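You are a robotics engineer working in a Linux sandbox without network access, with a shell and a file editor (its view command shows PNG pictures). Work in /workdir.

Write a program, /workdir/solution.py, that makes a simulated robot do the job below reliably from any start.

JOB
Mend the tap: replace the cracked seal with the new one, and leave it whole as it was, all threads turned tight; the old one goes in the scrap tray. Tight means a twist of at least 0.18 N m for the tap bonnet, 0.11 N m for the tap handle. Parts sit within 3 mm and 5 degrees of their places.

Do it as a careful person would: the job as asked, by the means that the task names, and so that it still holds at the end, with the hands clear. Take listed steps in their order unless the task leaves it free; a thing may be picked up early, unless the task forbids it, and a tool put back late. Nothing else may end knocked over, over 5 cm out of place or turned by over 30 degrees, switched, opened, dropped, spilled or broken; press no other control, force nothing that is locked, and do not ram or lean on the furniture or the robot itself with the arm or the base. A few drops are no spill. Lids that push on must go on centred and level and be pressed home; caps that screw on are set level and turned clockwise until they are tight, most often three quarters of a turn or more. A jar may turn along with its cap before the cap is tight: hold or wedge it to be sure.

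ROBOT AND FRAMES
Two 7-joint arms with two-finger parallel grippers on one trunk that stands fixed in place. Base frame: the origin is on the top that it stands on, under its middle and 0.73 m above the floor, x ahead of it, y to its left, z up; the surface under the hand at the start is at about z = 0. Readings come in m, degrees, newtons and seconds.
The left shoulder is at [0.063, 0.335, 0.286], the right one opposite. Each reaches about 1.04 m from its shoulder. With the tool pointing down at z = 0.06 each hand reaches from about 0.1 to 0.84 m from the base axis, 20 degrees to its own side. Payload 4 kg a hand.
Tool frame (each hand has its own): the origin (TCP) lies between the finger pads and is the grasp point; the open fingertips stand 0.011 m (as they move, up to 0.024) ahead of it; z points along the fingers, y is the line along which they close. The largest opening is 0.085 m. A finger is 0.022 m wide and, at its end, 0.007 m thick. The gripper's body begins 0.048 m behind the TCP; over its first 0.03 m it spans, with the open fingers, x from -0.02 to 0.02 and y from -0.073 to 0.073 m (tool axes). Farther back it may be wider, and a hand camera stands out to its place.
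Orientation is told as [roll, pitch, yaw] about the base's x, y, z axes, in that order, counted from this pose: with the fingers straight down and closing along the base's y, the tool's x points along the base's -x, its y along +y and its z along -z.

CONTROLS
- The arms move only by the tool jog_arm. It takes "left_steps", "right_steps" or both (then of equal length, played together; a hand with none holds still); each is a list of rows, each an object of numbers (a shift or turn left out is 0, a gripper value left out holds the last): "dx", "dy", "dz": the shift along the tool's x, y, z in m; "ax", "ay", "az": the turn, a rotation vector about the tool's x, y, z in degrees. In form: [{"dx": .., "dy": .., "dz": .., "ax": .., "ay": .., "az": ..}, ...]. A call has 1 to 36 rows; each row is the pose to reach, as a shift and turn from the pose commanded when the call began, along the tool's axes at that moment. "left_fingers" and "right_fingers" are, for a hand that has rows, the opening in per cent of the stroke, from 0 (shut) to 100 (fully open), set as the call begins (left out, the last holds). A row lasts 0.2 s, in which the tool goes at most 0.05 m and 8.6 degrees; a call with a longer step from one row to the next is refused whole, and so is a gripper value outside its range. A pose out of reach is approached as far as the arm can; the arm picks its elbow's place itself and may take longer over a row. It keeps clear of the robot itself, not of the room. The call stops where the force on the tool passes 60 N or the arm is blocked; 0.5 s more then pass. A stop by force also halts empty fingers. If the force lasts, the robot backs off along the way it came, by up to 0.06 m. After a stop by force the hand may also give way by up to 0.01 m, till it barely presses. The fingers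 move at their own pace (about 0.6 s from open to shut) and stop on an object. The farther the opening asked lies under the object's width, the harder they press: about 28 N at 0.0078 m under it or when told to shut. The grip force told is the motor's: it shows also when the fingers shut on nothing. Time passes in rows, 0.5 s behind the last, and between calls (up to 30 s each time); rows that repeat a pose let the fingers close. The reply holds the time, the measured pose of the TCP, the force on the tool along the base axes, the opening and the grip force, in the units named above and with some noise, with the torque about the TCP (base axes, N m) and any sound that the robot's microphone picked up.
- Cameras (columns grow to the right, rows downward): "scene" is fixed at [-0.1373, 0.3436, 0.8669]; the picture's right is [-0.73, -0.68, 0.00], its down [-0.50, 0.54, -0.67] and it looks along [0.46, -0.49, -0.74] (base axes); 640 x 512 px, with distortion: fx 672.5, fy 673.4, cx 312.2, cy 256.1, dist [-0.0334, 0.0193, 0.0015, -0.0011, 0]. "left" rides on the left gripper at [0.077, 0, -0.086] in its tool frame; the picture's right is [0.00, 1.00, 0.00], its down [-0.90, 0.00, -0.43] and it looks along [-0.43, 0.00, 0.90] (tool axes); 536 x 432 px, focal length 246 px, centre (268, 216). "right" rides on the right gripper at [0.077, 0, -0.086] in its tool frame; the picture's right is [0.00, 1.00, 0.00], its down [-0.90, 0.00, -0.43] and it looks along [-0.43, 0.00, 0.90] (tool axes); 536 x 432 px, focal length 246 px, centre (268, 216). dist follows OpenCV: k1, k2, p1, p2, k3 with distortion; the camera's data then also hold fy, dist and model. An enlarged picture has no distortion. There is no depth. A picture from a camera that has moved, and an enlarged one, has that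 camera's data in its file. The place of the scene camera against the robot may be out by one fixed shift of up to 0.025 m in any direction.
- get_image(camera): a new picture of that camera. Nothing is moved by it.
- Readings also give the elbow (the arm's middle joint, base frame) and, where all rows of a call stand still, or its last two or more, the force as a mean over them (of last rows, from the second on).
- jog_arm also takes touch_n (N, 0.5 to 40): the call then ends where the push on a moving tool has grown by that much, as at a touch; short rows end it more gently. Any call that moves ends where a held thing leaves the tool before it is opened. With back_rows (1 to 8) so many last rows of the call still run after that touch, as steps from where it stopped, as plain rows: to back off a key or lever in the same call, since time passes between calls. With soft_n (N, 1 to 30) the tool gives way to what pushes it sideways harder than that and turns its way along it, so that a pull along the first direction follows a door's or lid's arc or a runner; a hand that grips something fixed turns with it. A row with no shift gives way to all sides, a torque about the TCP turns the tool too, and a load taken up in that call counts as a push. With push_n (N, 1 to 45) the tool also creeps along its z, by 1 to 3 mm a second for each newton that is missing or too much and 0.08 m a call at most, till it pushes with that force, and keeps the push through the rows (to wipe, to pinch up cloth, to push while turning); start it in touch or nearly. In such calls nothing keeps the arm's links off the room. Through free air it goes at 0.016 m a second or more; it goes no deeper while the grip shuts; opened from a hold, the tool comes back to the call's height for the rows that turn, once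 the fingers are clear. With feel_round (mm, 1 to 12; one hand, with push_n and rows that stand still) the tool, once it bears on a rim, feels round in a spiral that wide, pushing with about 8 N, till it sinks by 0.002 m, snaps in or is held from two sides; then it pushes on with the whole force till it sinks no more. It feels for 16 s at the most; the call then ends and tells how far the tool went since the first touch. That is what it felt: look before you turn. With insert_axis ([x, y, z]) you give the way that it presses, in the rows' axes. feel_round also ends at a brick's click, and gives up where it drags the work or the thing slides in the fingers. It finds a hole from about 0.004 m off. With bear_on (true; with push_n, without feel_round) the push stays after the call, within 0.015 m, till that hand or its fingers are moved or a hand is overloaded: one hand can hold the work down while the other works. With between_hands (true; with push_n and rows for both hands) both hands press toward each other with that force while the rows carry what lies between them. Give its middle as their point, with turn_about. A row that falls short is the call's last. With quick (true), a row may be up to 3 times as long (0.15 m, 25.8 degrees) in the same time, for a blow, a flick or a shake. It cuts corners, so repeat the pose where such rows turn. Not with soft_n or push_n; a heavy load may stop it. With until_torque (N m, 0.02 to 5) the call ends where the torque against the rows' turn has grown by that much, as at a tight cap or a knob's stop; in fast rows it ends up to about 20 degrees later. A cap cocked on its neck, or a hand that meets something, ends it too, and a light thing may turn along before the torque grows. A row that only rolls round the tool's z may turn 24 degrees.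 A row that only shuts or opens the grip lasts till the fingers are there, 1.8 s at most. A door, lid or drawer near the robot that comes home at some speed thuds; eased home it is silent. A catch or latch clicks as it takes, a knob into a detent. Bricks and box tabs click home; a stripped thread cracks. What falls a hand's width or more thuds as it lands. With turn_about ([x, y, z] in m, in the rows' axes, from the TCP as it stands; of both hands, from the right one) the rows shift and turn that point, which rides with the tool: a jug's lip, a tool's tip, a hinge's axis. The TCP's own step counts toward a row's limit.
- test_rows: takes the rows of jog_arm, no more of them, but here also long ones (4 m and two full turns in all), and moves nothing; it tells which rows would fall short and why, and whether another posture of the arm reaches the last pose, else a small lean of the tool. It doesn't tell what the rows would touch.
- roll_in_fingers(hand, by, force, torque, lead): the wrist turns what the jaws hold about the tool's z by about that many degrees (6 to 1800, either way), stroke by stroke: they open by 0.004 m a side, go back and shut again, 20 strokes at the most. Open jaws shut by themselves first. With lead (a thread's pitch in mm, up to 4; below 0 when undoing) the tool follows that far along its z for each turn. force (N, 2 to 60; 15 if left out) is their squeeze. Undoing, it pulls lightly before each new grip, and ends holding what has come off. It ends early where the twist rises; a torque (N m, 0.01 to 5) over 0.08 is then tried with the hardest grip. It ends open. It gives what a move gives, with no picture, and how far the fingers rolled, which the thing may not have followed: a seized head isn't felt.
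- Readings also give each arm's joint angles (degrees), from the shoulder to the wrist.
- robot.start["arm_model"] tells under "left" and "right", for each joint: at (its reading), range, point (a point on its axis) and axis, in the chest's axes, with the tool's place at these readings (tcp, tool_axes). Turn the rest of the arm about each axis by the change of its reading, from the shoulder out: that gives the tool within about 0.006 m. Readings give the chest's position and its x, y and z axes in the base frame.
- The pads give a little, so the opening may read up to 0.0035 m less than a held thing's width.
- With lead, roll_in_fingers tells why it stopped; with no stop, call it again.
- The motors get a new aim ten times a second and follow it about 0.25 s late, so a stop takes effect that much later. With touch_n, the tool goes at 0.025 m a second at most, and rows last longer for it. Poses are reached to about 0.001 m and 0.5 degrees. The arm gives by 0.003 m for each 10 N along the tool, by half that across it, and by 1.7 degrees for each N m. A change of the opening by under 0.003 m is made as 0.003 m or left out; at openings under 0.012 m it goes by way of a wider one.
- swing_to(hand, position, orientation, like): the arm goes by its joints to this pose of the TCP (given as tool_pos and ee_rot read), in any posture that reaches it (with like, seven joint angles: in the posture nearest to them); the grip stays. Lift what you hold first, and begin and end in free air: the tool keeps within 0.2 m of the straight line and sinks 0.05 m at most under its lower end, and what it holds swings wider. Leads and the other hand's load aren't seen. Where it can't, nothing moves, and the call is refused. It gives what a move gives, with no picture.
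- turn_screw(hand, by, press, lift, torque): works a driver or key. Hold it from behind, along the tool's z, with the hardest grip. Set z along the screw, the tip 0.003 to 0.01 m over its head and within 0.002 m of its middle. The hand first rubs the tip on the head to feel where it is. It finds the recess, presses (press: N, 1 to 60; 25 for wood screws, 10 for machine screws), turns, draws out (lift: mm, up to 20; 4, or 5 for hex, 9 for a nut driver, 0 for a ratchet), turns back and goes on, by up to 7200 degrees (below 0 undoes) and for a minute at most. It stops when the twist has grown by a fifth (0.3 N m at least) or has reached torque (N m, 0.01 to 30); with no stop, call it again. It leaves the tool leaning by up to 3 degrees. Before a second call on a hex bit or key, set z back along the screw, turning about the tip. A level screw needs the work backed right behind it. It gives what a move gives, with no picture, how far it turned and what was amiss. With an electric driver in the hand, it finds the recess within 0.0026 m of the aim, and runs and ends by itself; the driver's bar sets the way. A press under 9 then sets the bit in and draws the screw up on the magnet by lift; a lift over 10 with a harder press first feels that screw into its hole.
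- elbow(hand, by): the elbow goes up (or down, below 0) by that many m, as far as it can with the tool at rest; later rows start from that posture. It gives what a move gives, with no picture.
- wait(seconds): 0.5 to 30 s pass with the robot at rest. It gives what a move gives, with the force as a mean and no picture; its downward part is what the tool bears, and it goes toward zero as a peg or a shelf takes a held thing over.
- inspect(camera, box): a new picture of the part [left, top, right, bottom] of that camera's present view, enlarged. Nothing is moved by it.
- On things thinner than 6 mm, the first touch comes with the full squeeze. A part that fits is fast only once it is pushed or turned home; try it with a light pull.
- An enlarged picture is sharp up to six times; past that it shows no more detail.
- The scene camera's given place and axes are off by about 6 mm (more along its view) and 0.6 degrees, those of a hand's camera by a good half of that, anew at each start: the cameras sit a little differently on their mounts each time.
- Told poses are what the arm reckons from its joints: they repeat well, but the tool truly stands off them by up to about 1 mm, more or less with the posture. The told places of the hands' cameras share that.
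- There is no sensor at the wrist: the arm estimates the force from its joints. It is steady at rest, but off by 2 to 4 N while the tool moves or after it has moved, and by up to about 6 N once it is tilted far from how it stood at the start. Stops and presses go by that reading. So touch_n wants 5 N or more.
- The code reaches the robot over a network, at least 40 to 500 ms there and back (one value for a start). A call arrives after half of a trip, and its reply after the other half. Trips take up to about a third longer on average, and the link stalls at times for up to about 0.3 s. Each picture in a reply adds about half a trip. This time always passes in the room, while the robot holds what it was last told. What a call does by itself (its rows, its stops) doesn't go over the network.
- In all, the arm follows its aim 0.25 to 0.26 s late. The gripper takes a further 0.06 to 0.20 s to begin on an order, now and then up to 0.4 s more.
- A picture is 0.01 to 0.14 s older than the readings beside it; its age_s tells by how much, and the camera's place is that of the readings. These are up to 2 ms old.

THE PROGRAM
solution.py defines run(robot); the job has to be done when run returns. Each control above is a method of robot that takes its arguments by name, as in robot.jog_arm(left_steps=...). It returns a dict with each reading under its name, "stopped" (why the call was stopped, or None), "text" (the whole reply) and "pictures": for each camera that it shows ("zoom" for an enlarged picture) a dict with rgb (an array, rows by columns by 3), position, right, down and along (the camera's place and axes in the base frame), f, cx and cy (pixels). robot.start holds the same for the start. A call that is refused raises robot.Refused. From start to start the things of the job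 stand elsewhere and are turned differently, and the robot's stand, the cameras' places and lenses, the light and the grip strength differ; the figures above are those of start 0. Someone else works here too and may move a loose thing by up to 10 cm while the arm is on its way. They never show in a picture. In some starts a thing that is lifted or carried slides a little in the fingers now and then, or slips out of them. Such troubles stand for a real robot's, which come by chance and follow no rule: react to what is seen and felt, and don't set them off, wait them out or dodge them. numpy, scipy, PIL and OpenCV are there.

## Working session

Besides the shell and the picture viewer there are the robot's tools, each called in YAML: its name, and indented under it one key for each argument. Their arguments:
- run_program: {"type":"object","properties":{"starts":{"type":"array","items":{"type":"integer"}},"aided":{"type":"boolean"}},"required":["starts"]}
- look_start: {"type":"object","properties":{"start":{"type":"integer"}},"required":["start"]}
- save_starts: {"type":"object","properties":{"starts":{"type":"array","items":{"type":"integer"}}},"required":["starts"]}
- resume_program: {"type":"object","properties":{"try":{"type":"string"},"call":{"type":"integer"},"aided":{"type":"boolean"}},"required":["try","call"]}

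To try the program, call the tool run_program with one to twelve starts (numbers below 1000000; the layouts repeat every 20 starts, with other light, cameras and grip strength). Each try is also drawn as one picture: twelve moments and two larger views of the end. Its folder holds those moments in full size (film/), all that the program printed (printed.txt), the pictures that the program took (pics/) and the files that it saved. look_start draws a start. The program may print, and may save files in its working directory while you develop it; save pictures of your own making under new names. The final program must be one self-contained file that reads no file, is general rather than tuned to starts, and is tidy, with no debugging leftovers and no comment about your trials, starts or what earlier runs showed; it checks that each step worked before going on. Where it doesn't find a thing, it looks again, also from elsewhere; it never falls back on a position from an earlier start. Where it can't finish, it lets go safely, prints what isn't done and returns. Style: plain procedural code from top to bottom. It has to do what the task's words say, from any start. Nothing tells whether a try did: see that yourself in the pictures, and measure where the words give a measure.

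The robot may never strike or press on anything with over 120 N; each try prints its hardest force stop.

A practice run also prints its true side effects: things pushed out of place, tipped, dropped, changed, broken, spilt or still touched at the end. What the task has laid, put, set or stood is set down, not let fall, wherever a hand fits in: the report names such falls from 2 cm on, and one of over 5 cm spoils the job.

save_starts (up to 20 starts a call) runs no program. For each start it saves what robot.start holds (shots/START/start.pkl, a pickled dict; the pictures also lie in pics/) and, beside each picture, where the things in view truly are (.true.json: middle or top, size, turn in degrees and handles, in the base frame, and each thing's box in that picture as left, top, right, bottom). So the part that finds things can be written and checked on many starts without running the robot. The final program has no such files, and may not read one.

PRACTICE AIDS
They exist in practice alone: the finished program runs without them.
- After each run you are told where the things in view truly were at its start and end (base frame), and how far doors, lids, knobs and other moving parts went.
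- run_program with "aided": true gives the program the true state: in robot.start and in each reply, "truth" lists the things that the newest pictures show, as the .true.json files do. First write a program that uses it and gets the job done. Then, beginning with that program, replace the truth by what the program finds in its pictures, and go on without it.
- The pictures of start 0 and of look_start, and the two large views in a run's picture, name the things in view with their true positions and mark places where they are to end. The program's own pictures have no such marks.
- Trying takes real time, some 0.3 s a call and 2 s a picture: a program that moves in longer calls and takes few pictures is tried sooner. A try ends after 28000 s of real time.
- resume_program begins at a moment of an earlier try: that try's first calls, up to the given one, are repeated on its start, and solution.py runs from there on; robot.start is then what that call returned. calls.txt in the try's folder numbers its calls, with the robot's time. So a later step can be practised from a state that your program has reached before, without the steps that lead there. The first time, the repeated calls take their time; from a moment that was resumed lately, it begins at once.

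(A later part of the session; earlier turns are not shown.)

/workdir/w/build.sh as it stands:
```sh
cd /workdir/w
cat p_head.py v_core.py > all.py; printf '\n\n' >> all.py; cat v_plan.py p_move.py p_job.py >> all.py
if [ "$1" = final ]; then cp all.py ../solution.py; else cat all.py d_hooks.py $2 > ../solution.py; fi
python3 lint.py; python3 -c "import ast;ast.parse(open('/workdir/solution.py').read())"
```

```bash
cd /workdir/w && sh build.sh final && wc -l ../solution.py && sed -n 1,420p ../solution.py
```

```text
undefined set() unused {None} long [] lines 1616
1616 ../solution.py
"""Mend the tap: handle and bonnet off, cracked seal into the scrap tray, new seal on, all screwed tight again.

Lengths are in metres unless marked. A pose is [x, y, z, roll, pitch, yaw] of a tool, angles in degrees;
its pitch is called the lean. One arm works at a time while the other waits at its side.
"""
import cv2
import numpy as np
from scipy.optimize import least_squares
from scipy.spatial.transform import Rotation

UP = np.array([0.0, 0.0, 1.0])
SIDE = {'left': 1, 'right': -1}
SHOULDER = np.array([0.063, 0.335, 0.286])
POSTS = [((0, 0), 0.14), ((0.063, 0.335), 0.2), ((0.063, -0.335), 0.2)]  # trunk and arm bases, with a berth for each
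PARKED = [-45, 0, 0, 86, 0, 94, 125]  # joint angles of a waiting arm
YAWS = range(-150, 151, 15)
LEANS = (-35, -20, -10, 0, 10, 20, 35, 45, 55)
TOO_AWKWARD = 40
STUD_TOP = 0.127
TRAY_FLOOR = 0.004
STROKE = 120  # degrees of one turn of the wrist on a thread
SIDE_GIVE = 0.0005  # how far the tool stands off its commanded pose for each newton from the side
TIGHT = 0.23  # N m that a thread has to bear

# The table top as a map of square cells.
CELL = 0.002
CELLS = np.stack(np.meshgrid(np.arange(-0.16, 0.78, CELL), np.arange(-0.56, 0.6, CELL), 0.0, indexing='ij'), -1)[:, :, 0]
WORK_AREA = (CELLS[..., 0] > -0.06) & (CELLS[..., 0] < 0.56) & (abs(CELLS[..., 1] - 0.02) < 0.48)
MAST_CELLS = (abs(CELLS[..., 0] + 0.02) < 0.09) & (abs(CELLS[..., 1]) < 0.034) | (np.linalg.norm(CELLS, axis=2) < 0.05)
ARM_CELLS = np.hypot(CELLS[..., 0] - SHOULDER[0], abs(CELLS[..., 1]) - SHOULDER[1]) < 0.048
ROBOT_CELLS = MAST_CELLS | ARM_CELLS

# Edges of a finger pad as its camera sees them: both ends (mm, y from the pad's face), points, brighter side.
PAD_EDGES = [((8, 0.2, 21.45), (-8, 0.2, 21.45), 12, -1), ((-11.2, 0.2, 19), (-11.2, 0.2, -12), 20, -1),
             ((10.9, 5.5, 17.75), (10.9, 2.5, 17.75), 6, -1), ((10.9, 6.8, -12), (10.9, 6.8, 10), 10, 1),
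             ((10.9, 1.7, 17), (10.9, 1.7, -12), 12, 1), ((10.9, 3, -16.2), (10.9, 6.5, -16.2), 8, 1),
             ((-11.2, 0.8, -16.1), (-11.2, 3, -16.1), 5, -1)]

# The round parts. profile, rims, flanks and bore are (radius, height) in mm; seat is the height of the centre on
# the whole tap; the pads shut to `shut` and hold `grip` above the centre, `depth` ahead of the tool's origin.
# The seals have no thread (no turns), are soft, and are the same either way up.
HANDLE = dict(name='handle', width=0.0305, height=0.079, taper=0.058, seat=0.1535, pitch=0.00125, turns=6,
              shut=0.0185, grip=0.0245, depth=0.0, bore=[(0, 0), (0, 79)],
              profile=[(12, 0), (12, 17), (11.2, 18), (15.5, 59), (15.5, 72), (10, 79)],
              rims=[(12, 0), (12, 17), (15.7, 59), (15.8, 66), (15.5, 72), (10, 79)],
              flanks=[((12, 1), (12, 16), 5), ((11.4, 20), (15.3, 57), 14)])
HANDLE_FOOT = dict(HANDLE, width=0.024, shut=0.016, grip=-0.031)  # the same part, taken by its other end
BONNET = dict(name='bonnet', width=0.034, height=0.023, taper=0.0, seat=0.0895, pitch=0.0015, turns=3,
              shut=0.022, grip=0.0, depth=0.016, bore=[(12.6, 0), (12.4, 20), (5.4, 21), (5.4, 23)],
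              profile=[(17.1, 0), (17.1, 19), (16.3, 22), (15.6, 23)],
              rims=[(17, 0), (13, 0), (17.1, 18.9), (15.55, 23), (5.6, 22.9)], flanks=[((17, 1), (17, 18), 6)])
NEW_SEAL = dict(name='new seal', width=0.0207, height=0.011, taper=0.0, seat=0.0915, pitch=0.0, turns=0,
                shut=0.017, grip=0.0, depth=0.021, bore=[(5.2, 0), (5.2, 11)],
                profile=[(9.7, 0), (10.5, 0.7), (10.5, 10.3), (9.7, 11)],
                rims=[(6.3, 0), (5.2, 1), (10.5, 0.7), (10.5, 10.3), (5.2, 10), (6.3, 11)],
                flanks=[((10.5, 1), (10.5, 10), 4)])
OLD_SEAL = dict(NEW_SEAL, name='cracked seal')
PARTS = (HANDLE, BONNET, OLD_SEAL, NEW_SEAL)

state = {}  # the robot, its last readings, the commanded poses, the cameras, the working hand, what it holds
world = {}  # where things were last seen


class Setback(Exception):
    """Something did not go as planned."""


# ---------------------------------------------------------------- pictures and edges

def unit(v):
    return v / np.linalg.norm(v, axis=-1, keepdims=True)


def turned(rotvec):
    return Rotation.from_rotvec(rotvec).as_matrix()


def project(pic, points):
    """Pixel places of points of the base frame."""
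    d = np.asarray(points) - pic['position']
    scale = pic['f'] / np.maximum(d @ pic['along'], 1e-3)
    return np.stack([pic['cx'] + scale * (d @ pic['right']), pic['cy'] + scale * (d @ pic['down'])], -1)


def sample(image, uv):
    flat = (uv.reshape(len(uv), -1, 2) - 0.5).astype(np.float32)
    values = cv2.remap(image, flat[..., 0], flat[..., 1], cv2.INTER_LINEAR, borderMode=cv2.BORDER_REPLICATE)
    return values.reshape(uv.shape[:-1] + image.shape[2:])


def tones(pic, blur):
    """The picture blurred, on a scale that gives dark and bright edges a like weight."""
    if ('tones', blur) not in pic:
        pic['tones', blur] = 60 * np.log(cv2.GaussianBlur(pic['rgb'].astype(np.float32), (0, 0), blur) + 40)
    return pic['tones', blur]


def in_picture(pic, uv, margin=3):
    return ((uv > margin) & (uv < np.array(pic['rgb'].shape[1::-1]) - margin)).all(-1)


def in_pixels(pic, points, tangents):
    """Pixel places of edge points, and the directions across the edges."""
    uv = project(pic, points)
    along = unit(project(pic, points + 1e-4 * tangents) - uv)
    return uv, along[..., ::-1] * [1, -1]


def nearest_edges(pic, uv, across, sign, reach):
    """Offset to the clearest edge near each point, and a weight from 0 to 1 for it."""
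    steps = np.arange(-reach - 1, reach + 1.01, 0.5)
    profile = sample(tones(pic, 1.0), uv[:, None] + steps[None, :, None] * across[:, None])
    change, steps = profile[:, 2:] - profile[:, :-2], steps[1:-1]
    strength = np.linalg.norm(change, axis=2) * (change.sum(2) * np.reshape(sign, (-1, 1)) >= 0)
    peak = np.zeros_like(strength, bool)
    peak[:, 1:-1] = (strength[:, 1:-1] >= strength[:, :-2]) & (strength[:, 1:-1] > strength[:, 2:])
    worth = peak * strength / (strength + 6) * np.exp(-0.5 * (steps / reach) ** 2)
    k, rows = np.clip(worth.argmax(1), 1, len(steps) - 2), np.arange(len(uv))
    a, b, c = strength[rows, k - 1], strength[rows, k], strength[rows, k + 1]
    offset = steps[k] + 0.5 * np.clip((a - c) / (2 * (a - 2 * b + c) - 1e-9), -1, 1)
    return offset, b / (b + 2) * (b > 1.0) * peak[rows, k] * in_picture(pic, uv)


def fit_edges(pic, pixels, start, expected, spread, reach, sign=0):
    """One round of drawing a model's edges, pixels(values), onto those of the picture."""
    uv, across = pixels(start)
    offset, weight = nearest_edges(pic, uv, across, sign, reach)
    target, scale = uv + offset[:, None] * across, max(0.7, reach / 4)

    def misses(values):
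        return ((pixels(values)[0] - target) * across).sum(1)

    def cost(values):
        e = misses(values) / scale
        return np.r_[weight * np.sign(e) * np.sqrt(np.log1p(e * e)), (values - expected) / spread]

    values = least_squares(cost, start, x_scale=spread, max_nfev=8).x
    matched = (abs(misses(values)) < 1.2) & (weight > 0)
    return values, matched.sum() / max(in_picture(pic, uv).sum(), len(uv) / 2)


def best_shift(pic, points, tangents, shifts, width, sign=None):
    """The shift that lays the edge points best on edges about `width` pixels wide, and its score."""
    across = in_pixels(pic, points, tangents)[1] * width
    image = tones(pic, width / 2)
    scores = []
    for some in np.array_split(shifts, len(shifts) // 2000 + 1):
        uv = project(pic, points + some[:, None])
        change = sample(image, uv + across) - sample(image, uv - across)
        change = np.linalg.norm(change, axis=2) if sign is None else change.mean(2) * sign
        scores.append(np.mean(change / (abs(change) + 15) * in_picture(pic, uv), 1))
    scores = np.concatenate(scores)
    return shifts[scores.argmax()], scores.max()


def grid(step, *halves):
    axes = [np.arange(-round(half / step), round(half / step) + 1) * step for half in halves]
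    return np.stack(np.meshgrid(*axes), -1).reshape(-1, len(halves))


def line(a, b, count):
    a, b = np.array(a, float), np.array(b, float)
    return np.linspace(a, b, count), np.tile(unit(b - a), (count, 1))


def joined(edges):
    return np.vstack([e[0] for e in edges]), np.vstack([e[1] for e in edges])


# ---------------------------------------------------------------- the hand cameras' true places

def remounted(pic, mount):
    """The picture with its camera shifted and turned (tool axes) from the told place."""
    axes = pic['tool'][1]
    turn = turned(axes @ mount[3:])
    return dict(pic, position=pic['position'] + axes @ mount[:3],
                **{name: turn @ pic[name] for name in ('right', 'down', 'along')})


def fit_mount(pic):
    """How far a hand's camera is off its told place, from the edges of that hand's finger pads."""
    edges, sign = [], []
    for side in (1, -1):
        for a, b, count, brighter in PAD_EDGES:
            a, b = ((np.array(end) / 1000 + [0, pic['opening'] / 2, 0]) * [1, side, 1] for end in (a, b))
            edges.append(line(a, b, count))
            sign += [brighter * side] * count
    (origin, axes), (points, tangents), sign = pic['tool'], joined(edges), np.array(sign)
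    points, tangents = origin + points @ axes.T, tangents @ axes.T
    shift, _ = best_shift(pic, points, tangents, grid(0.0007, 0.011, 0.009, 0.014) @ axes.T, 4, sign)
    mount, spread = np.r_[-shift @ axes, 0, 0, 0], np.array([0.003, 0.003, 0.004, 0.004, 0.004, 0.004])
    for reach in (6, 4, 2, 2):
        mount, match = fit_edges(pic, lambda m: in_pixels(remounted(pic, m), points, tangents),
                                 mount, np.zeros(6), spread, reach, sign)
    return mount, match


# ---------------------------------------------------------------- round parts

def resting_height(part, axis):
    """How high a part's centre is over what it rests on."""
    radii, heights = np.array(part['profile']).T / 1000
    return np.max(radii * np.hypot(*axis[:2]) - (heights - part['height'] / 2) * axis[2])


def resting_axes(part):
    """The axes of a part that stands, that lies on its side, and that stands on its head: a list for each."""
    headings = np.radians(np.arange(0, 360 if part['turns'] else 180, 5 if part is HANDLE else 10))
    lying = [unit(np.array([np.cos(heading), np.sin(heading), part['taper']])) for heading in headings]
    return [[UP], lying] + [[-UP]] * bool(part['turns'])


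def hidden_by_fingers(pic, points):
    origin, axes = pic['tool']
    eye, points = (pic['position'] - origin) @ axes, (points - origin) @ axes
    path = points[:, None] + np.linspace(0, 0.5, 40)[None, :, None] * (eye - points)[:, None]
    x, y, z = abs(path[..., 0]), abs(path[..., 1]) - pic['opening'] / 2, path[..., 2]
    pads = (x < 0.012) & (y > -0.0005) & (y < 0.008) & (z < 0.025)
    links = (x < 0.016) & (y > 0.004) & (y < 0.025) & (z < 0.012)
    return (pads | links).any(1)


def outline(pic, part, centre, axis):
    """Points and tangents of the rims and flanks of a round part that the camera can see; a grip makes it oval."""
    radii, heights = np.array(part['profile']).T / 1000
    foot = centre - axis * heights[-1] / 2
    eye = pic['position'] - foot
    eye_height = eye @ axis
    eye_out = np.linalg.norm(eye - eye_height * axis)
    u = (eye - eye_height * axis) / eye_out
    v = np.cross(axis, u)
    edges = []
    for radius, height in np.array(part['rims']) / 1000:
        angle = np.linspace(-np.pi, np.pi, int(16 + 2400 * radius), endpoint=False)[:, None]
        edges.append((foot + height * axis + radius * (np.cos(angle) * u + np.sin(angle) * v),
                      np.cos(angle) * v - np.sin(angle) * u))
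    for (r0, z0), (r1, z1), count in part['flanks']:
        cosine = (r0 + (r1 - r0) / (z1 - z0) * (eye_height * 1000 - z0)) / 1000 / eye_out
        for side in (1, -1) if abs(cosine) < 1 else ():
            out = cosine * u + side * np.sqrt(1 - cosine ** 2) * v
            edges.append(line(foot + (r0 * out + z0 * axis) / 1000, foot + (r1 * out + z1 * axis) / 1000, count))
    points, tangents = joined(edges)
    path = points[:, None] - foot + np.geomspace(0.0005, 0.1, 40)[None, :, None] * unit(pic['position'] - points)[:, None]
    up = path @ axis
    out = np.linalg.norm(path - up[..., None] * axis, axis=2)
    solid = (up > 2e-4) & (up < heights[-1] - 2e-4) & (out < np.interp(up, heights, radii) - 3e-4)
    solid &= out > np.interp(up, *(np.array(part['bore']).T[::-1] / 1000)) + 2e-4
    jaws, squash = pic['tool'][1][:, 1], max(0, 1 - pic['opening'] / part['width'])
    for direction, growth in ((jaws, -0.85 * squash), (np.cross(jaws, axis), 0.15 * squash)):
        points += growth * np.outer((points - centre) @ direction, direction)
    seen = np.flatnonzero(~solid.any(1) & ~hidden_by_fingers(pic, points))
    patches = np.round(project(pic, points[seen]) * np.linalg.norm(eye) / pic['f'] / 0.001)
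    seen = seen[np.unique(patches, axis=0, return_index=True)[1]]
    return points[seen], tangents[seen]


def fit_part(pic, part, centre, axis, spread, frame=np.eye(3)):
    """A round part's centre and axis drawn onto the picture, and the share of its edges that match.

    spread tells how far it may shift along, and turn about, the axes of the frame.
    """
    values, match = np.zeros(6), 0.0
    for reach in (6, 4, 2, 2):
        here, turn = centre + frame @ values[:3], turned(frame @ values[3:])
        points, tangents = outline(pic, part, here, turn @ axis)
        if len(points) < 20:
            return centre, axis, 0.0
        points, tangents = (points - here) @ turn, tangents @ turn

        def pixels(v):
            q = turned(frame @ v[3:])
            return in_pixels(pic, centre + frame @ v[:3] + points @ q.T, tangents @ q.T)

        values, match = fit_edges(pic, pixels, values, np.zeros(6), np.array(spread), reach)
    return centre + frame @ values[:3], turned(frame @ values[3:]) @ axis, match


def has_its_colour(pic, part, centre, axis):
    """The new seal is blue, and no other part is; the cracked one is a reddish brown all over."""
    offsets = outline(pic, part, centre, axis)[0] - centre
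    outer = offsets[np.argsort(np.linalg.norm(np.cross(offsets, axis), axis=1))[len(offsets) // 2:]]
    red, green, blue = np.log(sample(pic['rgb'].astype(np.float32), project(pic, centre + 0.8 * outer)[None])[0] + 12).T
    if part is OLD_SEAL:
        return np.percentile(red - green, 25) > 0.19
    return (np.median(blue - red) > 0.4) == (part is NEW_SEAL)


def find_part(pic, part, guesses, shifts, spread, frame=np.eye(3), width=3):
    """Centre, axis and match of the best fit of a part, starting from guesses (centre, axis) and shifts of them."""
    starts = guesses[:1]
    for centre, axis in guesses:
        points, tangents = outline(pic, part, centre, axis)
        if len(points) >= 20:
            starts.append((centre + best_shift(pic, points, tangents, shifts, width)[0], axis))
    fits = [fit_part(pic, part, centre, axis, spread, frame) for centre, axis in starts]
    fits = [fit for fit in fits if fit[2] > 0.2 and has_its_colour(pic, part, *fit[:2])]
    return max(fits, key=lambda fit: fit[2], default=(*guesses[0], 0.0))


def find_near(pic, part, guesses, radius, leeway=0.0):
    """A part that rests within this radius of one of the guesses; leeway frees its height and its tilt."""
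    pixel = np.linalg.norm(guesses[0][0] - pic['position']) / pic['f']
    step = max(3 * pixel, radius / 25)
    spread = [0.003, 0.003, 0.0001 + leeway, 0.005 + 30 * leeway, 0.005 + 30 * leeway, 0.1]
    return find_part(pic, part, guesses, grid(step, radius, radius, 0), spread, width=step / pixel)


def find_on_stud(pic, part, centre, rise):
    """A part on the stud, at this centre or up to `rise` above it."""
    shifts = grid(0.0006, 0.0012, 0.0012, rise / 2 + 0.003) + rise / 2 * UP
    return find_part(pic, part, [(centre, UP)], shifts, [0.0003, 0.0003, 0.003, 0.005, 0.005, 0.005])


def find_in_fingers(pic, part, centre, axis):
    """A held part, in the tool's axes; it may have slid, or swung about the line of the jaws."""
    origin, axes = pic['tool']
    pivot, fits = centre + part['grip'] * axis, []
    for tilts, reach in (([0], 0.002), (range(-30, 31, 5), 0.012)):
        turns = [turned([0, np.radians(tilt), 0]) for tilt in tilts]
        guesses = [(origin + axes @ (pivot + turn @ (centre - pivot)), axes @ turn @ axis) for turn in turns]
        shifts = grid(0.0006, reach, 0, reach) @ axes.T
        fits.append(find_part(pic, part, guesses, shifts, [0.003, 0.001, 0.003, 0.03, 0.08, 0.03], axes))
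        if fits[0][2] > 0.7:
            break
    seen, along, match = fits[-1] if fits[-1][2] > fits[0][2] + 0.05 else fits[0]
    return (seen - origin) @ axes, along @ axes, match


# ---------------------------------------------------------------- the table seen from above

def behind_arms(eye):
    """The cells that the arms' bases hide from this place."""
    out, hidden = (CELLS - eye)[..., :2], False
    for side in SIDE.values():
        base = (SHOULDER * [1, side, 1] - eye)[:2]
        share = np.clip(out @ base / ((out * out).sum(2) + 1e-9), 0, 1)
        hidden |= np.linalg.norm(out * share[..., None] - base, axis=2) < 0.048 + 0.07 * eye[2] * (1 - share)
    return hidden


def plan_view(pic, z=0.0):
    """The picture laid onto the table's cells, as log colours against the table's own, and the cells seen."""
    points = CELLS + z * UP
    uv = project(pic, points)
    ray = unit(points - pic['position']) @ pic['tool'][1]
    beside_gap = abs(ray[..., 1]) > pic['opening'] / 0.3 - 0.03
    behind_hand = (ray[..., 0] < -0.57 * ray[..., 2]) & beside_gap | (ray[..., 0] < -1.4 * ray[..., 2])
    seen = in_picture(pic, uv) & ~behind_hand & ~behind_arms(pic['position'])
    colour = np.log(sample(cv2.GaussianBlur(pic['rgb'].astype(np.float32), (0, 0), 0.7), uv) + 12)
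    return colour - np.median(colour[seen & WORK_AREA], axis=0), seen


def blobs(mask, least_area):
    """Masks of the connected patches of at least that area, the largest first."""
    count, labels, stats, _ = cv2.connectedComponentsWithStats(mask.astype(np.uint8))
    areas = stats[:, cv2.CC_STAT_AREA] * CELL ** 2
    return [labels == k for k in np.argsort(-areas) if k > 0 and areas[k] >= least_area]


def disc(radius):
    size = 2 * int(round(radius / CELL)) + 1
    return cv2.getStructuringElement(cv2.MORPH_ELLIPSE, (size, size))


def grown(mask, radius):
    return cv2.dilate(mask.astype(np.uint8), disc(radius)) > 0


def shrunk(mask, radius):
    return cv2.erode(mask.astype(np.uint8), disc(radius)) > 0


def hull(mask):
    filled = np.zeros(mask.shape, np.uint8)
    return cv2.fillConvexPoly(filled, cv2.convexHull(cv2.findNonZero(mask.astype(np.uint8))), 1) > 0


def distances(place):
    return np.hypot(CELLS[..., 0] - place[0], CELLS[..., 1] - place[1])


def round_cells(place, radius):
    return distances(place) < radius


def box_cells(place, x0, x1, half_y):
    """The cells under a box, given in the axes of a place (x, y, heading)."""
    local = (CELLS - [place[0], place[1], 0]) @ turned(place[2] * UP)
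    return (local[..., 0] > x0) & (local[..., 0] < x1) & (abs(local[..., 1]) < half_y)


def leaflet_cells(pic):
    colour, seen = plan_view(pic)
    pale = seen & (colour[..., 2] - colour[..., 0] > 0.2) & (colour[..., 1] > 0.2) & (CELLS[..., 0] > 0.15)
    found = blobs(grown(shrunk(pale, 0.004), 0.012), 0.012)
    return hull(found[0]) if found else np.zeros(seen.shape, bool)


def leaflet_heights(cells):
    """A safe bound on the height of the leaflet, which leans back from its straight foot on the robot's side."""
    depths = [CELLS @ [np.cos(angle), np.sin(angle), 0] for angle in np.radians(np.arange(-30, 31, 2))]
    depth = max((d - d[cells].min(initial=1) for d in depths), key=lambda d: (d[cells] < 0.015).sum())
    return np.clip(3.5 * depth, 0.01, 0.27) * cells


def red_cells(pic, z):
    """The red cells at that height, and the cells seen."""
    colour, seen = plan_view(pic, z)
    return seen & (colour[..., 0] - colour[..., 1] > 0.22), seen


def spot_tray(pic):
    """Place (x, y, heading) of the red tray, or None."""
    for blob in blobs(red_cells(pic, 0.025)[0], 0.004):
        (x, y), sides, angle = cv2.minAreaRect(CELLS[blob][:, :2].astype(np.float32))
        if abs(max(sides) - 0.132) < 0.016 and abs(min(sides) - 0.102) < 0.016:
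            return np.array([x, y, np.radians(angle if sides[0] > sides[1] else angle + 90)])
    return None
```

```bash
cd /workdir/w && sed -n 180,310p ../runs/069_start209/log.txt | cut -c1-220
```

```text
 348.1 #166   jog l set_down 3 [192.0, -242.9, 79.3] [-0.2, -0.1, -30.1] F [-2.5, -0.2, -1.0] Tz -0.22 w 34.0 0.0 el 0.55  
 349.3 #167 see cracked seal match 0.94 [192.4, -243.2, 9.6] [-0.0, 0.0, 1.0] moved [-0.2, -0.8, 0.1] err None 026_see_cracked_seal
 349.3 #168 wide 027_wide_left
 349.3 #168 in_tray True [192.4, -243.2, 9.6]
 349.3 #168 STEP ['new seal']
 349.3 #168 slip_on ['new seal']
 349.3 #168 put_on_stud ['new seal']
 349.3 #168 pick_up ['new seal']
 349.3 #169   jog l travel 25 [280.1, 549.3, 422.2] [0.0, -0.1, 99.9] F [-1.4, -0.8, -1.9] Tz -0.17 w 34.0 0.0 el 0.71  
 356.2 #170 plan right [46.0, 97.0, 28.0] [0.0, -10.0, -75.0] cost 2.1
 356.2 #171   jog r travel 24 [41.0, 104.7, 77.7] [0.0, -10.0, -74.9] F [1.3, 0.8, 0.5] Tz -0.03 w 34.0 0.0 el 0.58  
 363.9 #172   jog r travel 2 [44.3, 105.6, 76.8] [0.0, -10.0, -75.0] F [0.0, 1.4, -1.0] Tz 0.07 w 34.0 0.0 el 0.58  
 364.9 #173 see new seal match 0.95 [46.8, 95.0, 5.6] [0.0, -0.0, 1.0] moved [-0.2, 1.5, 0.1] err None 028_see_new_seal
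 364.9 #174   jog r reach_rou 2 [43.5, 106.5, 77.1] [0.0, -10.0, -75.0] F [-0.4, 0.4, -0.9] Tz 0.05 w 34.0 0.1 el 0.58  
 366.2 #175   jog r feel_to 10 [45.7, 98.5, 27.6] [0.0, -10.0, -75.0] F [0.7, -0.1, 1.4] Tz 0.15 w 34.0 0.0 el 0.56  
 368.9 #176 see new seal match 0.79 [47.0, 95.1, 5.7] [0.0, -0.0, 1.0] moved [0.2, 0.1, 0.2] err None 029_see_new_seal
 368.9 #177   jog r reach_rou 2 [45.9, 98.6, 27.9] [0.0, -10.0, -75.0] F [0.7, -0.1, 1.4] Tz 0.13 w 34.0 0.1 el 0.56  
 370.2 #178   jog r feel_to 1 [45.9, 98.6, 27.9] [0.0, -10.0, -75.0] F [0.7, -0.1, 1.5] Tz 0.14 w 34.0 0.0 el 0.56  
 371.0 #179   jog r set_finge 1 [45.9, 98.6, 27.8] [0.0, -10.0, -75.0] F [0.7, 0.1, 1.3] Tz 0.14 w 18.3 9.2 el 0.56  
 372.7 #180   jog r feel_to 8 [44.3, 105.6, 67.7] [0.0, -9.9, -75.0] F [-0.5, -0.9, -1.9] Tz -0.11 w 18.3 9.3 el 0.57  
 375.0 #181 held new seal match 0.86 [-0.1, -0.1, 22.2] [-10.0, 0.1] was [0.2, 0.0, 22.4] [-10.0, 0.1] err None 030_held_new_seal
 375.0 #182 plan right [166.0, 80.0, 113.0] [0.0, -10.1, 0.0] cost 1.0
 375.0 #183   jog r travel 17 [166.5, 80.1, 166.8] [0.0, -9.8, -0.1] F [0.7, -0.3, 0.6] Tz 0.08 w 18.3 9.2 el 0.62  
 379.8 #184 held new seal match 0.77 [0.1, -0.1, 21.8] [-10.3, 0.2] was [-0.1, 0.0, 22.2] [-10.0, 0.1] err None 031_held_new_seal
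 379.8 #185   jog r bring_ove 2 [166.5, 80.3, 166.4] [0.0, -10.5, 0.3] F [0.4, -0.8, 0.3] Tz 0.05 w 18.3 8.8 el 0.62  
 381.1 #186   jog r feel_to 19 [166.5, 80.7, 138.9] [0.0, -10.4, 0.3] F [0.0, 0.5, -0.2] Tz -0.03 w 20.4 17.1 el 0.61 stopped in row 12 (right hand): the force on the tool changed by as much as was asked; the commanded p
 384.2 #187   jog r feel_to 9 [166.5, 80.2, 138.4] [0.2, -10.7, 0.3] F [0.9, 1.3, -0.9] Tz -0.14 w 20.4 20.2 el 0.61 stopped in row 4 (right hand): the force on the tool changed by as much as was asked; the commanded pos
 385.6 #188   jog r put_on_st 2 [166.5, 80.0, 165.7] [-0.2, -10.3, -0.2] F [-0.5, 0.8, -1.9] Tz -0.21 w 20.4 19.6 el 0.62  
 386.6 #189   jog r travel 2 [166.5, 79.8, 166.7] [-0.2, -10.3, -0.2] F [-0.1, 1.1, -2.0] Tz -0.25 w 20.4 19.8 el 0.62  
 387.7 #190 held new seal match 0.79 [1.0, 0.0, 20.3] [-13.8, 0.7] was [0.1, 0.0, 21.8] [-10.3, 0.2] err None 032_held_new_seal
 387.7 #191   jog r bring_ove 2 [166.3, 79.9, 164.4] [0.1, -13.7, -0.2] F [0.6, 1.3, -1.0] Tz -0.13 w 20.4 20.0 el 0.62  
 389.0 #192 held new seal match 0.76 [1.2, -0.2, 20.4] [-13.9, 0.8] was [1.0, 0.0, 20.3] [-13.8, 0.7] err None 033_held_new_seal
 389.0 #193   jog r bring_ove 2 [166.3, 79.9, 164.3] [0.0, -13.6, -0.2] F [0.6, 1.3, -0.9] Tz -0.12 w 20.4 19.3 el 0.62  
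 390.2 #194   jog r feel_to 18 [166.3, 79.8, 153.4] [0.0, -13.6, -0.2] F [0.4, 0.9, 0.8] Tz -0.04 w 20.4 20.2 el 0.62 stopped in row 5 (right hand): the force on the tool changed by as much as was asked; the commanded po
 392.0 #195   jog r put_on_st 2 [166.4, 79.7, 165.1] [0.0, -14.3, -0.2] F [0.3, -0.6, -0.8] Tz -0.27 w 20.4 19.5 el 0.63  
 393.1 #196   jog r travel 2 [166.2, 79.5, 164.8] [0.0, -14.3, -0.2] F [0.3, -0.6, -0.8] Tz -0.27 w 20.4 19.8 el 0.62  
 394.1 #197 held new seal match 0.74 [1.0, -0.1, 20.4] [-13.8, 0.6] was [1.2, 0.0, 20.4] [-13.9, 0.8] err None 034_held_new_seal
 394.1 #198   jog r bring_ove 2 [166.1, 79.6, 164.9] [-0.2, -14.1, 0.2] F [-0.2, -0.7, -1.3] Tz -0.27 w 20.4 19.3 el 0.62  
 395.4 #199   jog r feel_to 19 [166.6, 80.3, 153.9] [-0.2, -14.1, 0.3] F [0.7, 0.1, 0.9] Tz -0.11 w 20.4 19.8 el 0.62 stopped in row 6 (right hand): the force on the tool changed by as much as was asked; the commanded po
 397.2 #200   jog r put_on_st 2 [166.1, 79.9, 164.8] [0.2, -13.8, -0.4] F [0.3, 0.5, -0.9] Tz -0.31 w 20.4 19.7 el 0.62  
 398.2 #201   jog r travel 2 [165.9, 79.7, 164.5] [0.1, -13.8, -0.3] F [0.3, 0.4, -0.9] Tz -0.29 w 20.4 20.5 el 0.62  
 399.4 #202 held new seal match 0.73 [1.2, -0.1, 20.4] [-13.9, 0.7] was [1.0, 0.0, 20.4] [-13.8, 0.6] err None 035_held_new_seal
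 399.4 #203   jog r bring_ove 2 [166.1, 79.7, 164.6] [-0.1, -14.0, 0.1] F [-0.5, 0.5, -0.6] Tz -0.23 w 20.4 20.3 el 0.62  
 400.6 #204   jog r feel_to 19 [165.9, 79.7, 153.1] [-0.1, -14.0, 0.1] F [0.0, 0.5, 0.6] Tz -0.1 w 20.4 20.3 el 0.62 stopped in row 6 (right hand): the force on the tool changed by as much as was asked; the commanded pos
 402.4 #205   jog r put_on_st 2 [166.6, 80.2, 165.7] [0.0, -14.0, 0.0] F [-0.3, 1.1, -2.1] Tz -0.21 w 20.4 19.8 el 0.62  
 403.5 #205 >>> Setback: the new seal does not go onto the stud.
 403.5 #205 free_the_hand []
 403.5 #206   jog r feel_to 12 [166.2, 79.8, 225.0] [0.0, -14.0, 0.0] F [1.0, 0.2, -3.1] Tz -0.19 w 20.4 19.6 el 0.65  
 406.5 #207   jog r feel_to 1 [166.2, 79.7, 224.6] [-0.1, -14.0, 0.1] F [0.9, 0.1, -3.0] Tz -0.21 w 20.4 19.8 el 0.64  
 407.3 #208 held new seal match 0.75 [1.1, -0.1, 20.3] [-14.3, 0.7] was [1.2, 0.0, 20.4] [-13.9, 0.7] err None 036_held_new_seal
 407.3 #208 put_aside ['right', 'right']
 407.3 #208 peaks [([320.0, 228.0], 0.27), ([352.0, 52.0], 0.24), ([450.0, 94.0], 0.23), ([456.0, 144.0], 0.21), ([406.0, 66.0], 0.19), ([280.0, 198.0], 0.14)]
 407.3 #209 plan right [317.0, 231.0, 26.0] [0.0, -14.4, -45.0] cost 1.4
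 407.3 #210   jog r travel 11 [317.8, 231.0, 66.2] [0.4, -14.4, -45.4] F [0.5, -0.9, -1.7] Tz -0.02 w 20.4 19.9 el 0.47  
 411.1 #211 held new seal match 0.72 [1.1, -0.2, 20.5] [-14.2, 0.6] was [1.1, 0.0, 20.3] [-14.3, 0.7] err None 037_held_new_seal
 411.1 #212   jog r bring_ove 2 [317.7, 231.0, 66.5] [0.4, -14.4, -45.4] F [0.4, -0.9, -1.7] Tz -0.03 w 20.4 20.1 el 0.47  
 412.4 #213   jog r feel_to 14 [317.8, 231.1, 26.8] [0.3, -14.4, -44.9] F [0.9, -1.1, 2.9] Tz 0.13 w 20.4 19.4 el 0.45  
 415.9 #214   jog r set_finge 1 [317.6, 231.3, 25.4] [-0.2, -14.4, -44.7] F [1.9, -0.8, 0.5] Tz 0.11 w 33.6 0.0 el 0.45  
 417.0 #215   jog r set_down 3 [318.1, 231.1, 75.9] [0.0, -14.2, -44.8] F [1.8, -0.4, -1.2] Tz -0.23 w 33.6 0.1 el 0.47  
 418.2 #216 see new seal match 0.89 [321.7, 226.9, 5.7] [0.0, 0.0, 1.0] moved [1.7, -1.1, 0.2] err None 038_see_new_seal
 418.2 #216 look_for ['new seal']
 418.2 #217   jog r overlook 19 [351.8, -150.0, 383.7] [-0.2, 24.2, -6.2] F [0.6, 0.6, -0.8] Tz 0.08 w 59.6 0.0 el 0.62  
 423.2 #218 wide 039_wide_right
 423.2 #219   jog l overlook 15 [351.5, 249.0, 383.7] [0.3, 23.9, 11.4] F [-2.5, -0.9, -0.9] Tz -0.34 w 60.1 0.1 el 0.69  
 427.2 #220 wide 040_wide_left
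 427.2 #221   jog r overlook 5 [390.2, -149.5, 420.1] [0.0, 0.2, -6.1] F [0.1, -1.3, -0.8] Tz -0.18 w 59.6 0.0 el 0.67  
 429.1 #222 wide 041_wide_right
 429.1 #223   jog l overlook 5 [389.5, 249.0, 419.6] [0.1, 0.0, 11.5] F [-1.9, -0.4, -1.4] Tz -0.38 w 60.1 0.0 el 0.71  
 430.9 #224 wide 042_wide_left
 430.9 #225   jog l travel 13 [280.2, 550.4, 419.5] [0.1, 0.2, 100.2] F [-1.8, -2.2, -1.0] Tz -0.32 w 60.1 0.1 el 0.71  
 434.5 #226   jog r travel 9 [200.4, -99.0, 379.5] [-0.1, 24.1, 0.0] F [-1.2, 0.4, -0.9] Tz 0.05 w 59.6 0.1 el 0.67  
 437.0 #227 wide 043_wide_right
 437.0 #228   jog r travel 17 [279.7, -549.9, 420.3] [-0.2, -0.1, -100.3] F [1.9, 1.1, -1.1] Tz 0.06 w 59.6 0.0 el 0.64  
 441.3 #229    swing_to right [0.05, -0.33, 0.71] [279.7, -549.6, 420.2] [-54.6, -0.2, -9.4, 85.9, 0.0, 94.2, 125.2] 
 447.0 #230   jog l travel 17 [198.9, 99.8, 379.5] [-0.1, 24.0, -0.2] F [-2.4, 0.6, -0.4] Tz -0.26 w 60.1 0.0 el 0.7  
 451.1 #231 wide 044_wide_left
 451.1 #231 peaks [([322.0, 226.0], 0.82), ([252.0, 242.0], 0.39), ([378.0, 154.0], 0.11), ([234.0, 266.0], 0.11)]
 451.1 #231 identify ['new seal']
 451.1 #232 plan left [321.0, 226.0, 130.0] [0.0, 0.0, 30.0] cost 0.9
 451.1 #233   jog l travel 11 [320.8, 227.4, 129.4] [0.1, 0.1, 30.0] F [-2.4, -1.4, 0.2] Tz -0.21 w 60.1 0.1 el 0.7  
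 456.0 #234 see new seal match 0.98 [321.8, 227.6, 5.5] [-0.01, -0.0, 1.0] moved [0.8, 1.3, -0.0] err None 045_see_new_seal
 456.0 #234 see new seal match 0.33 [323.8, 228.7, 10.5] [0.88, 0.48, 0.0] moved [2.8, 2.4, -0.0] err None 046_see_new_seal
 456.0 #234 see new seal match 0.98 [322.0, 227.7, 4.9] [-0.02, -0.01, 1.0] moved [0.2, 0.1, -0.6] err None 047_see_new_seal
 456.0 #235 plan left [321.0, 226.0, 130.0] [0.0, 0.0, 60.0] cost 0.4
 456.0 #236   jog l travel 6 [320.5, 226.3, 129.7] [0.2, 0.1, 60.0] F [-1.9, 0.2, -1.0] Tz -0.38 w 60.1 0.0 el 0.69  
 459.6 #237 see new seal match 0.98 [321.9, 227.3, 5.5] [-0.0, -0.01, 1.0] moved [0.9, 1.0, -0.0] err None 048_see_new_seal
 459.6 #237 see new seal match 0.40 [319.1, 223.9, 10.5] [0.63, 0.78, -0.0] moved [-1.9, -2.5, 0.0] err None 049_see_new_seal
 459.6 #237 see new seal match 0.96 [321.9, 227.4, 5.3] [-0.01, -0.02, 1.0] moved [0.0, 0.1, -0.2] err None 050_see_new_seal
 459.6 #238 plan left [321.0, 226.0, 130.0] [0.0, 0.0, 120.0] cost 0.8
 459.6 #239   jog l travel 10 [320.9, 226.7, 129.7] [0.0, 0.1, 120.1] F [-0.9, -0.1, -1.8] Tz -0.22 w 60.1 0.0 el 0.69  
 463.9 #240 see new seal match 0.97 [321.7, 227.3, 5.5] [0.0, -0.01, 1.0] moved [0.7, 1.0, -0.0] err None 051_see_new_seal
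 463.9 #240 see new seal match 0.40 [324.1, 224.3, 10.5] [-0.67, 0.74, 0.0] moved [3.1, -2.0, -0.0] err None 052_see_new_seal
 463.9 #240 see new seal match 0.95 [321.6, 227.4, 5.2] [0.01, -0.02, 1.0] moved [-0.1, 0.1, -0.2] err None 053_see_new_seal
 463.9 #240 see new seal match 0.98 [321.8, 227.6, 5.5] [-0.01, -0.01, 1.0] moved [0.0, 0.0, -0.0] err None 054_see_new_seal
 463.9 #240 see new seal match 0.98 [321.9, 227.3, 5.5] [-0.01, -0.01, 1.0] moved [0.0, -0.3, -0.0] err None 055_see_new_seal
 463.9 #240 see new seal match 0.97 [321.7, 227.3, 5.5] [-0.0, -0.01, 1.0] moved [-0.1, -0.3, -0.0] err None 056_see_new_seal
 463.9 #240 see new seal match 0.98 [321.8, 227.6, 5.5] [-0.01, -0.01, 1.0] moved [-0.0, 0.3, -0.0] err None 057_see_new_seal
 463.9 #240 see new seal match 0.99 [321.9, 227.3, 5.5] [-0.01, -0.01, 1.0] moved [0.0, 0.0, -0.0] err None 058_see_new_seal
 463.9 #240 see new seal match 0.96 [321.7, 227.3, 5.5] [-0.0, -0.01, 1.0] moved [-0.2, 0.0, -0.0] err None 059_see_new_seal
 463.9 #240 see new seal match 0.99 [321.8, 227.6, 5.5] [-0.01, -0.01, 1.0] moved [0.2, 0.3, -0.0] err None 060_see_new_seal
 463.9 #240 see new seal match 0.98 [321.9, 227.3, 5.5] [-0.0, -0.01, 1.0] moved [0.2, -0.0, -0.0] err None 061_see_new_seal
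 463.9 #240 see new seal match 0.96 [321.7, 227.3, 5.5] [0.0, -0.01, 1.0] moved [-0.0, 0.0, -0.0] err None 062_see_new_seal
 463.9 #240 slip_on ['new seal']
 463.9 #240 put_on_stud ['new seal']
 463.9 #240 pick_up ['new seal']
 463.9 #241   jog l travel 12 [279.3, 549.5, 420.3] [0.0, 0.0, 99.8] F [-2.6, -1.0, -2.2] Tz -0.08 w 60.1 0.1 el 0.69  
 469.1 #242 plan right [322.0, 227.0, 26.0] [0.0, 0.0, -45.0] cost 0.3
 469.1 #243   jog r travel 27 [321.6, 227.5, 77.2] [-0.1, 0.1, -45.2] F [-0.5, 0.9, -0.9] Tz -0.02 w 33.6 0.0 el 0.48  
 477.1 #244 see new seal match 0.98 [321.5, 227.2, 5.6] [0.0, 0.0, 1.0] moved [-0.4, -0.1, 0.1] err None 063_see_new_seal
 477.1 #245   jog r reach_rou 2 [320.3, 227.7, 77.8] [-0.1, 0.1, -45.2] F [0.4, 0.7, -0.7] Tz -0.01 w 33.6 0.1 el 0.48  
 478.4 #246   jog r feel_to 11 [321.8, 227.5, 26.6] [0.3, 0.0, -44.7] F [1.2, 0.6, 1.9] Tz 0.14 w 33.6 0.0 el 0.46  
 481.2 #247 see new seal match 0.87 [321.6, 227.3, 5.8] [0.0, 0.0, 1.0] moved [0.1, 0.0, 0.2] err None 064_see_new_seal
 481.2 #248   jog r reach_rou 2 [321.8, 227.5, 26.6] [0.3, 0.0, -44.7] F [1.5, 0.9, 2.1] Tz 0.13 w 33.6 0.0 el 0.46  
 482.6 #249   jog r feel_to 1 [321.8, 227.4, 26.6] [0.3, 0.0, -44.7] F [1.5, 0.9, 2.1] Tz 0.13 w 33.6 0.0 el 0.46  
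 483.4 #250   jog r set_finge 1 [321.7, 227.4, 26.4] [0.3, 0.0, -44.7] F [1.7, 0.5, 1.8] Tz 0.12 w 18.8 7.3 el 0.46  
 484.9 #251   jog r feel_to 8 [321.6, 226.9, 67.3] [0.3, 0.1, -44.7] F [1.1, 1.7, -1.9] Tz -0.09 w 18.8 6.4 el 0.48  
 487.1 #252 held new seal match 0.95 [-0.2, -0.0, 20.3] [-0.6, 0.0] was [-0.0, -0.0, 20.6] [0.0, 0.4] err None 065_held_new_seal
 487.1 #253 plan right [170.0, 80.0, 112.0] [0.0, -0.6, 0.0] cost 0.9
 487.1 #254   jog r travel 12 [170.2, 79.2, 165.4] [-0.4, -0.7, 0.2] F [-0.8, 1.0, -0.2] Tz 0.14 w 18.8 7.6 el 0.6  
 491.1 #255 held new seal match 0.96 [-0.0, -0.1, 20.2] [-0.9, -0.1] was [-0.2, 0.0, 20.3] [-0.6, 0.0] err None 066_held_new_seal
 491.1 #256   jog r bring_ove 2 [170.1, 79.4, 164.2] [-0.1, -1.0, 0.2] F [-0.8, 1.5, 0.6] Tz 0.08 w 18.8 6.9 el 0.6  
 492.4 #257   jog r feel_to 18 [170.0, 79.9, 112.2] [-0.1, -1.0, 0.2] F [-0.3, -0.4, 4.2] Tz 0.15 w 20.4 21.8 el 0.58  
 496.6 #258   jog r set_finge 1 [169.8, 79.9, 110.5] [-0.2, -1.0, 0.2] F [0.4, 0.5, 0.6] Tz 0.1 w 33.6 0.1 el 0.58  
 497.7 #258 check_seated ['right', 'new seal']
 497.7 #259   jog r check_sea 3 [170.4, 79.6, 166.2] [-0.1, -1.0, 0.2] F [-0.5, -0.4, -2.3] Tz 0.0 w 33.6 0.1 el 0.6  
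 498.9 #260   jog r check_sea 1 [170.3, 79.5, 165.8] [-0.1, -1.0, 0.2] F [-0.5, -0.5, -2.3] Tz 0.0 w 33.6 0.0 el 0.6  
 499.7 #261 stud new seal match 0.86 over seat [-0.2, -0.2, 1.1] err None 067_stud_new_seal
 499.7 #261 STEP ['bonnet']
 499.7 #262 plan right [170.0, 80.0, 106.0] [0.0, 0.0, 30.0] cost 4.5
 499.7 #262 put_on_stud ['bonnet']
 499.7 #262 pick_up ['bonnet']
```

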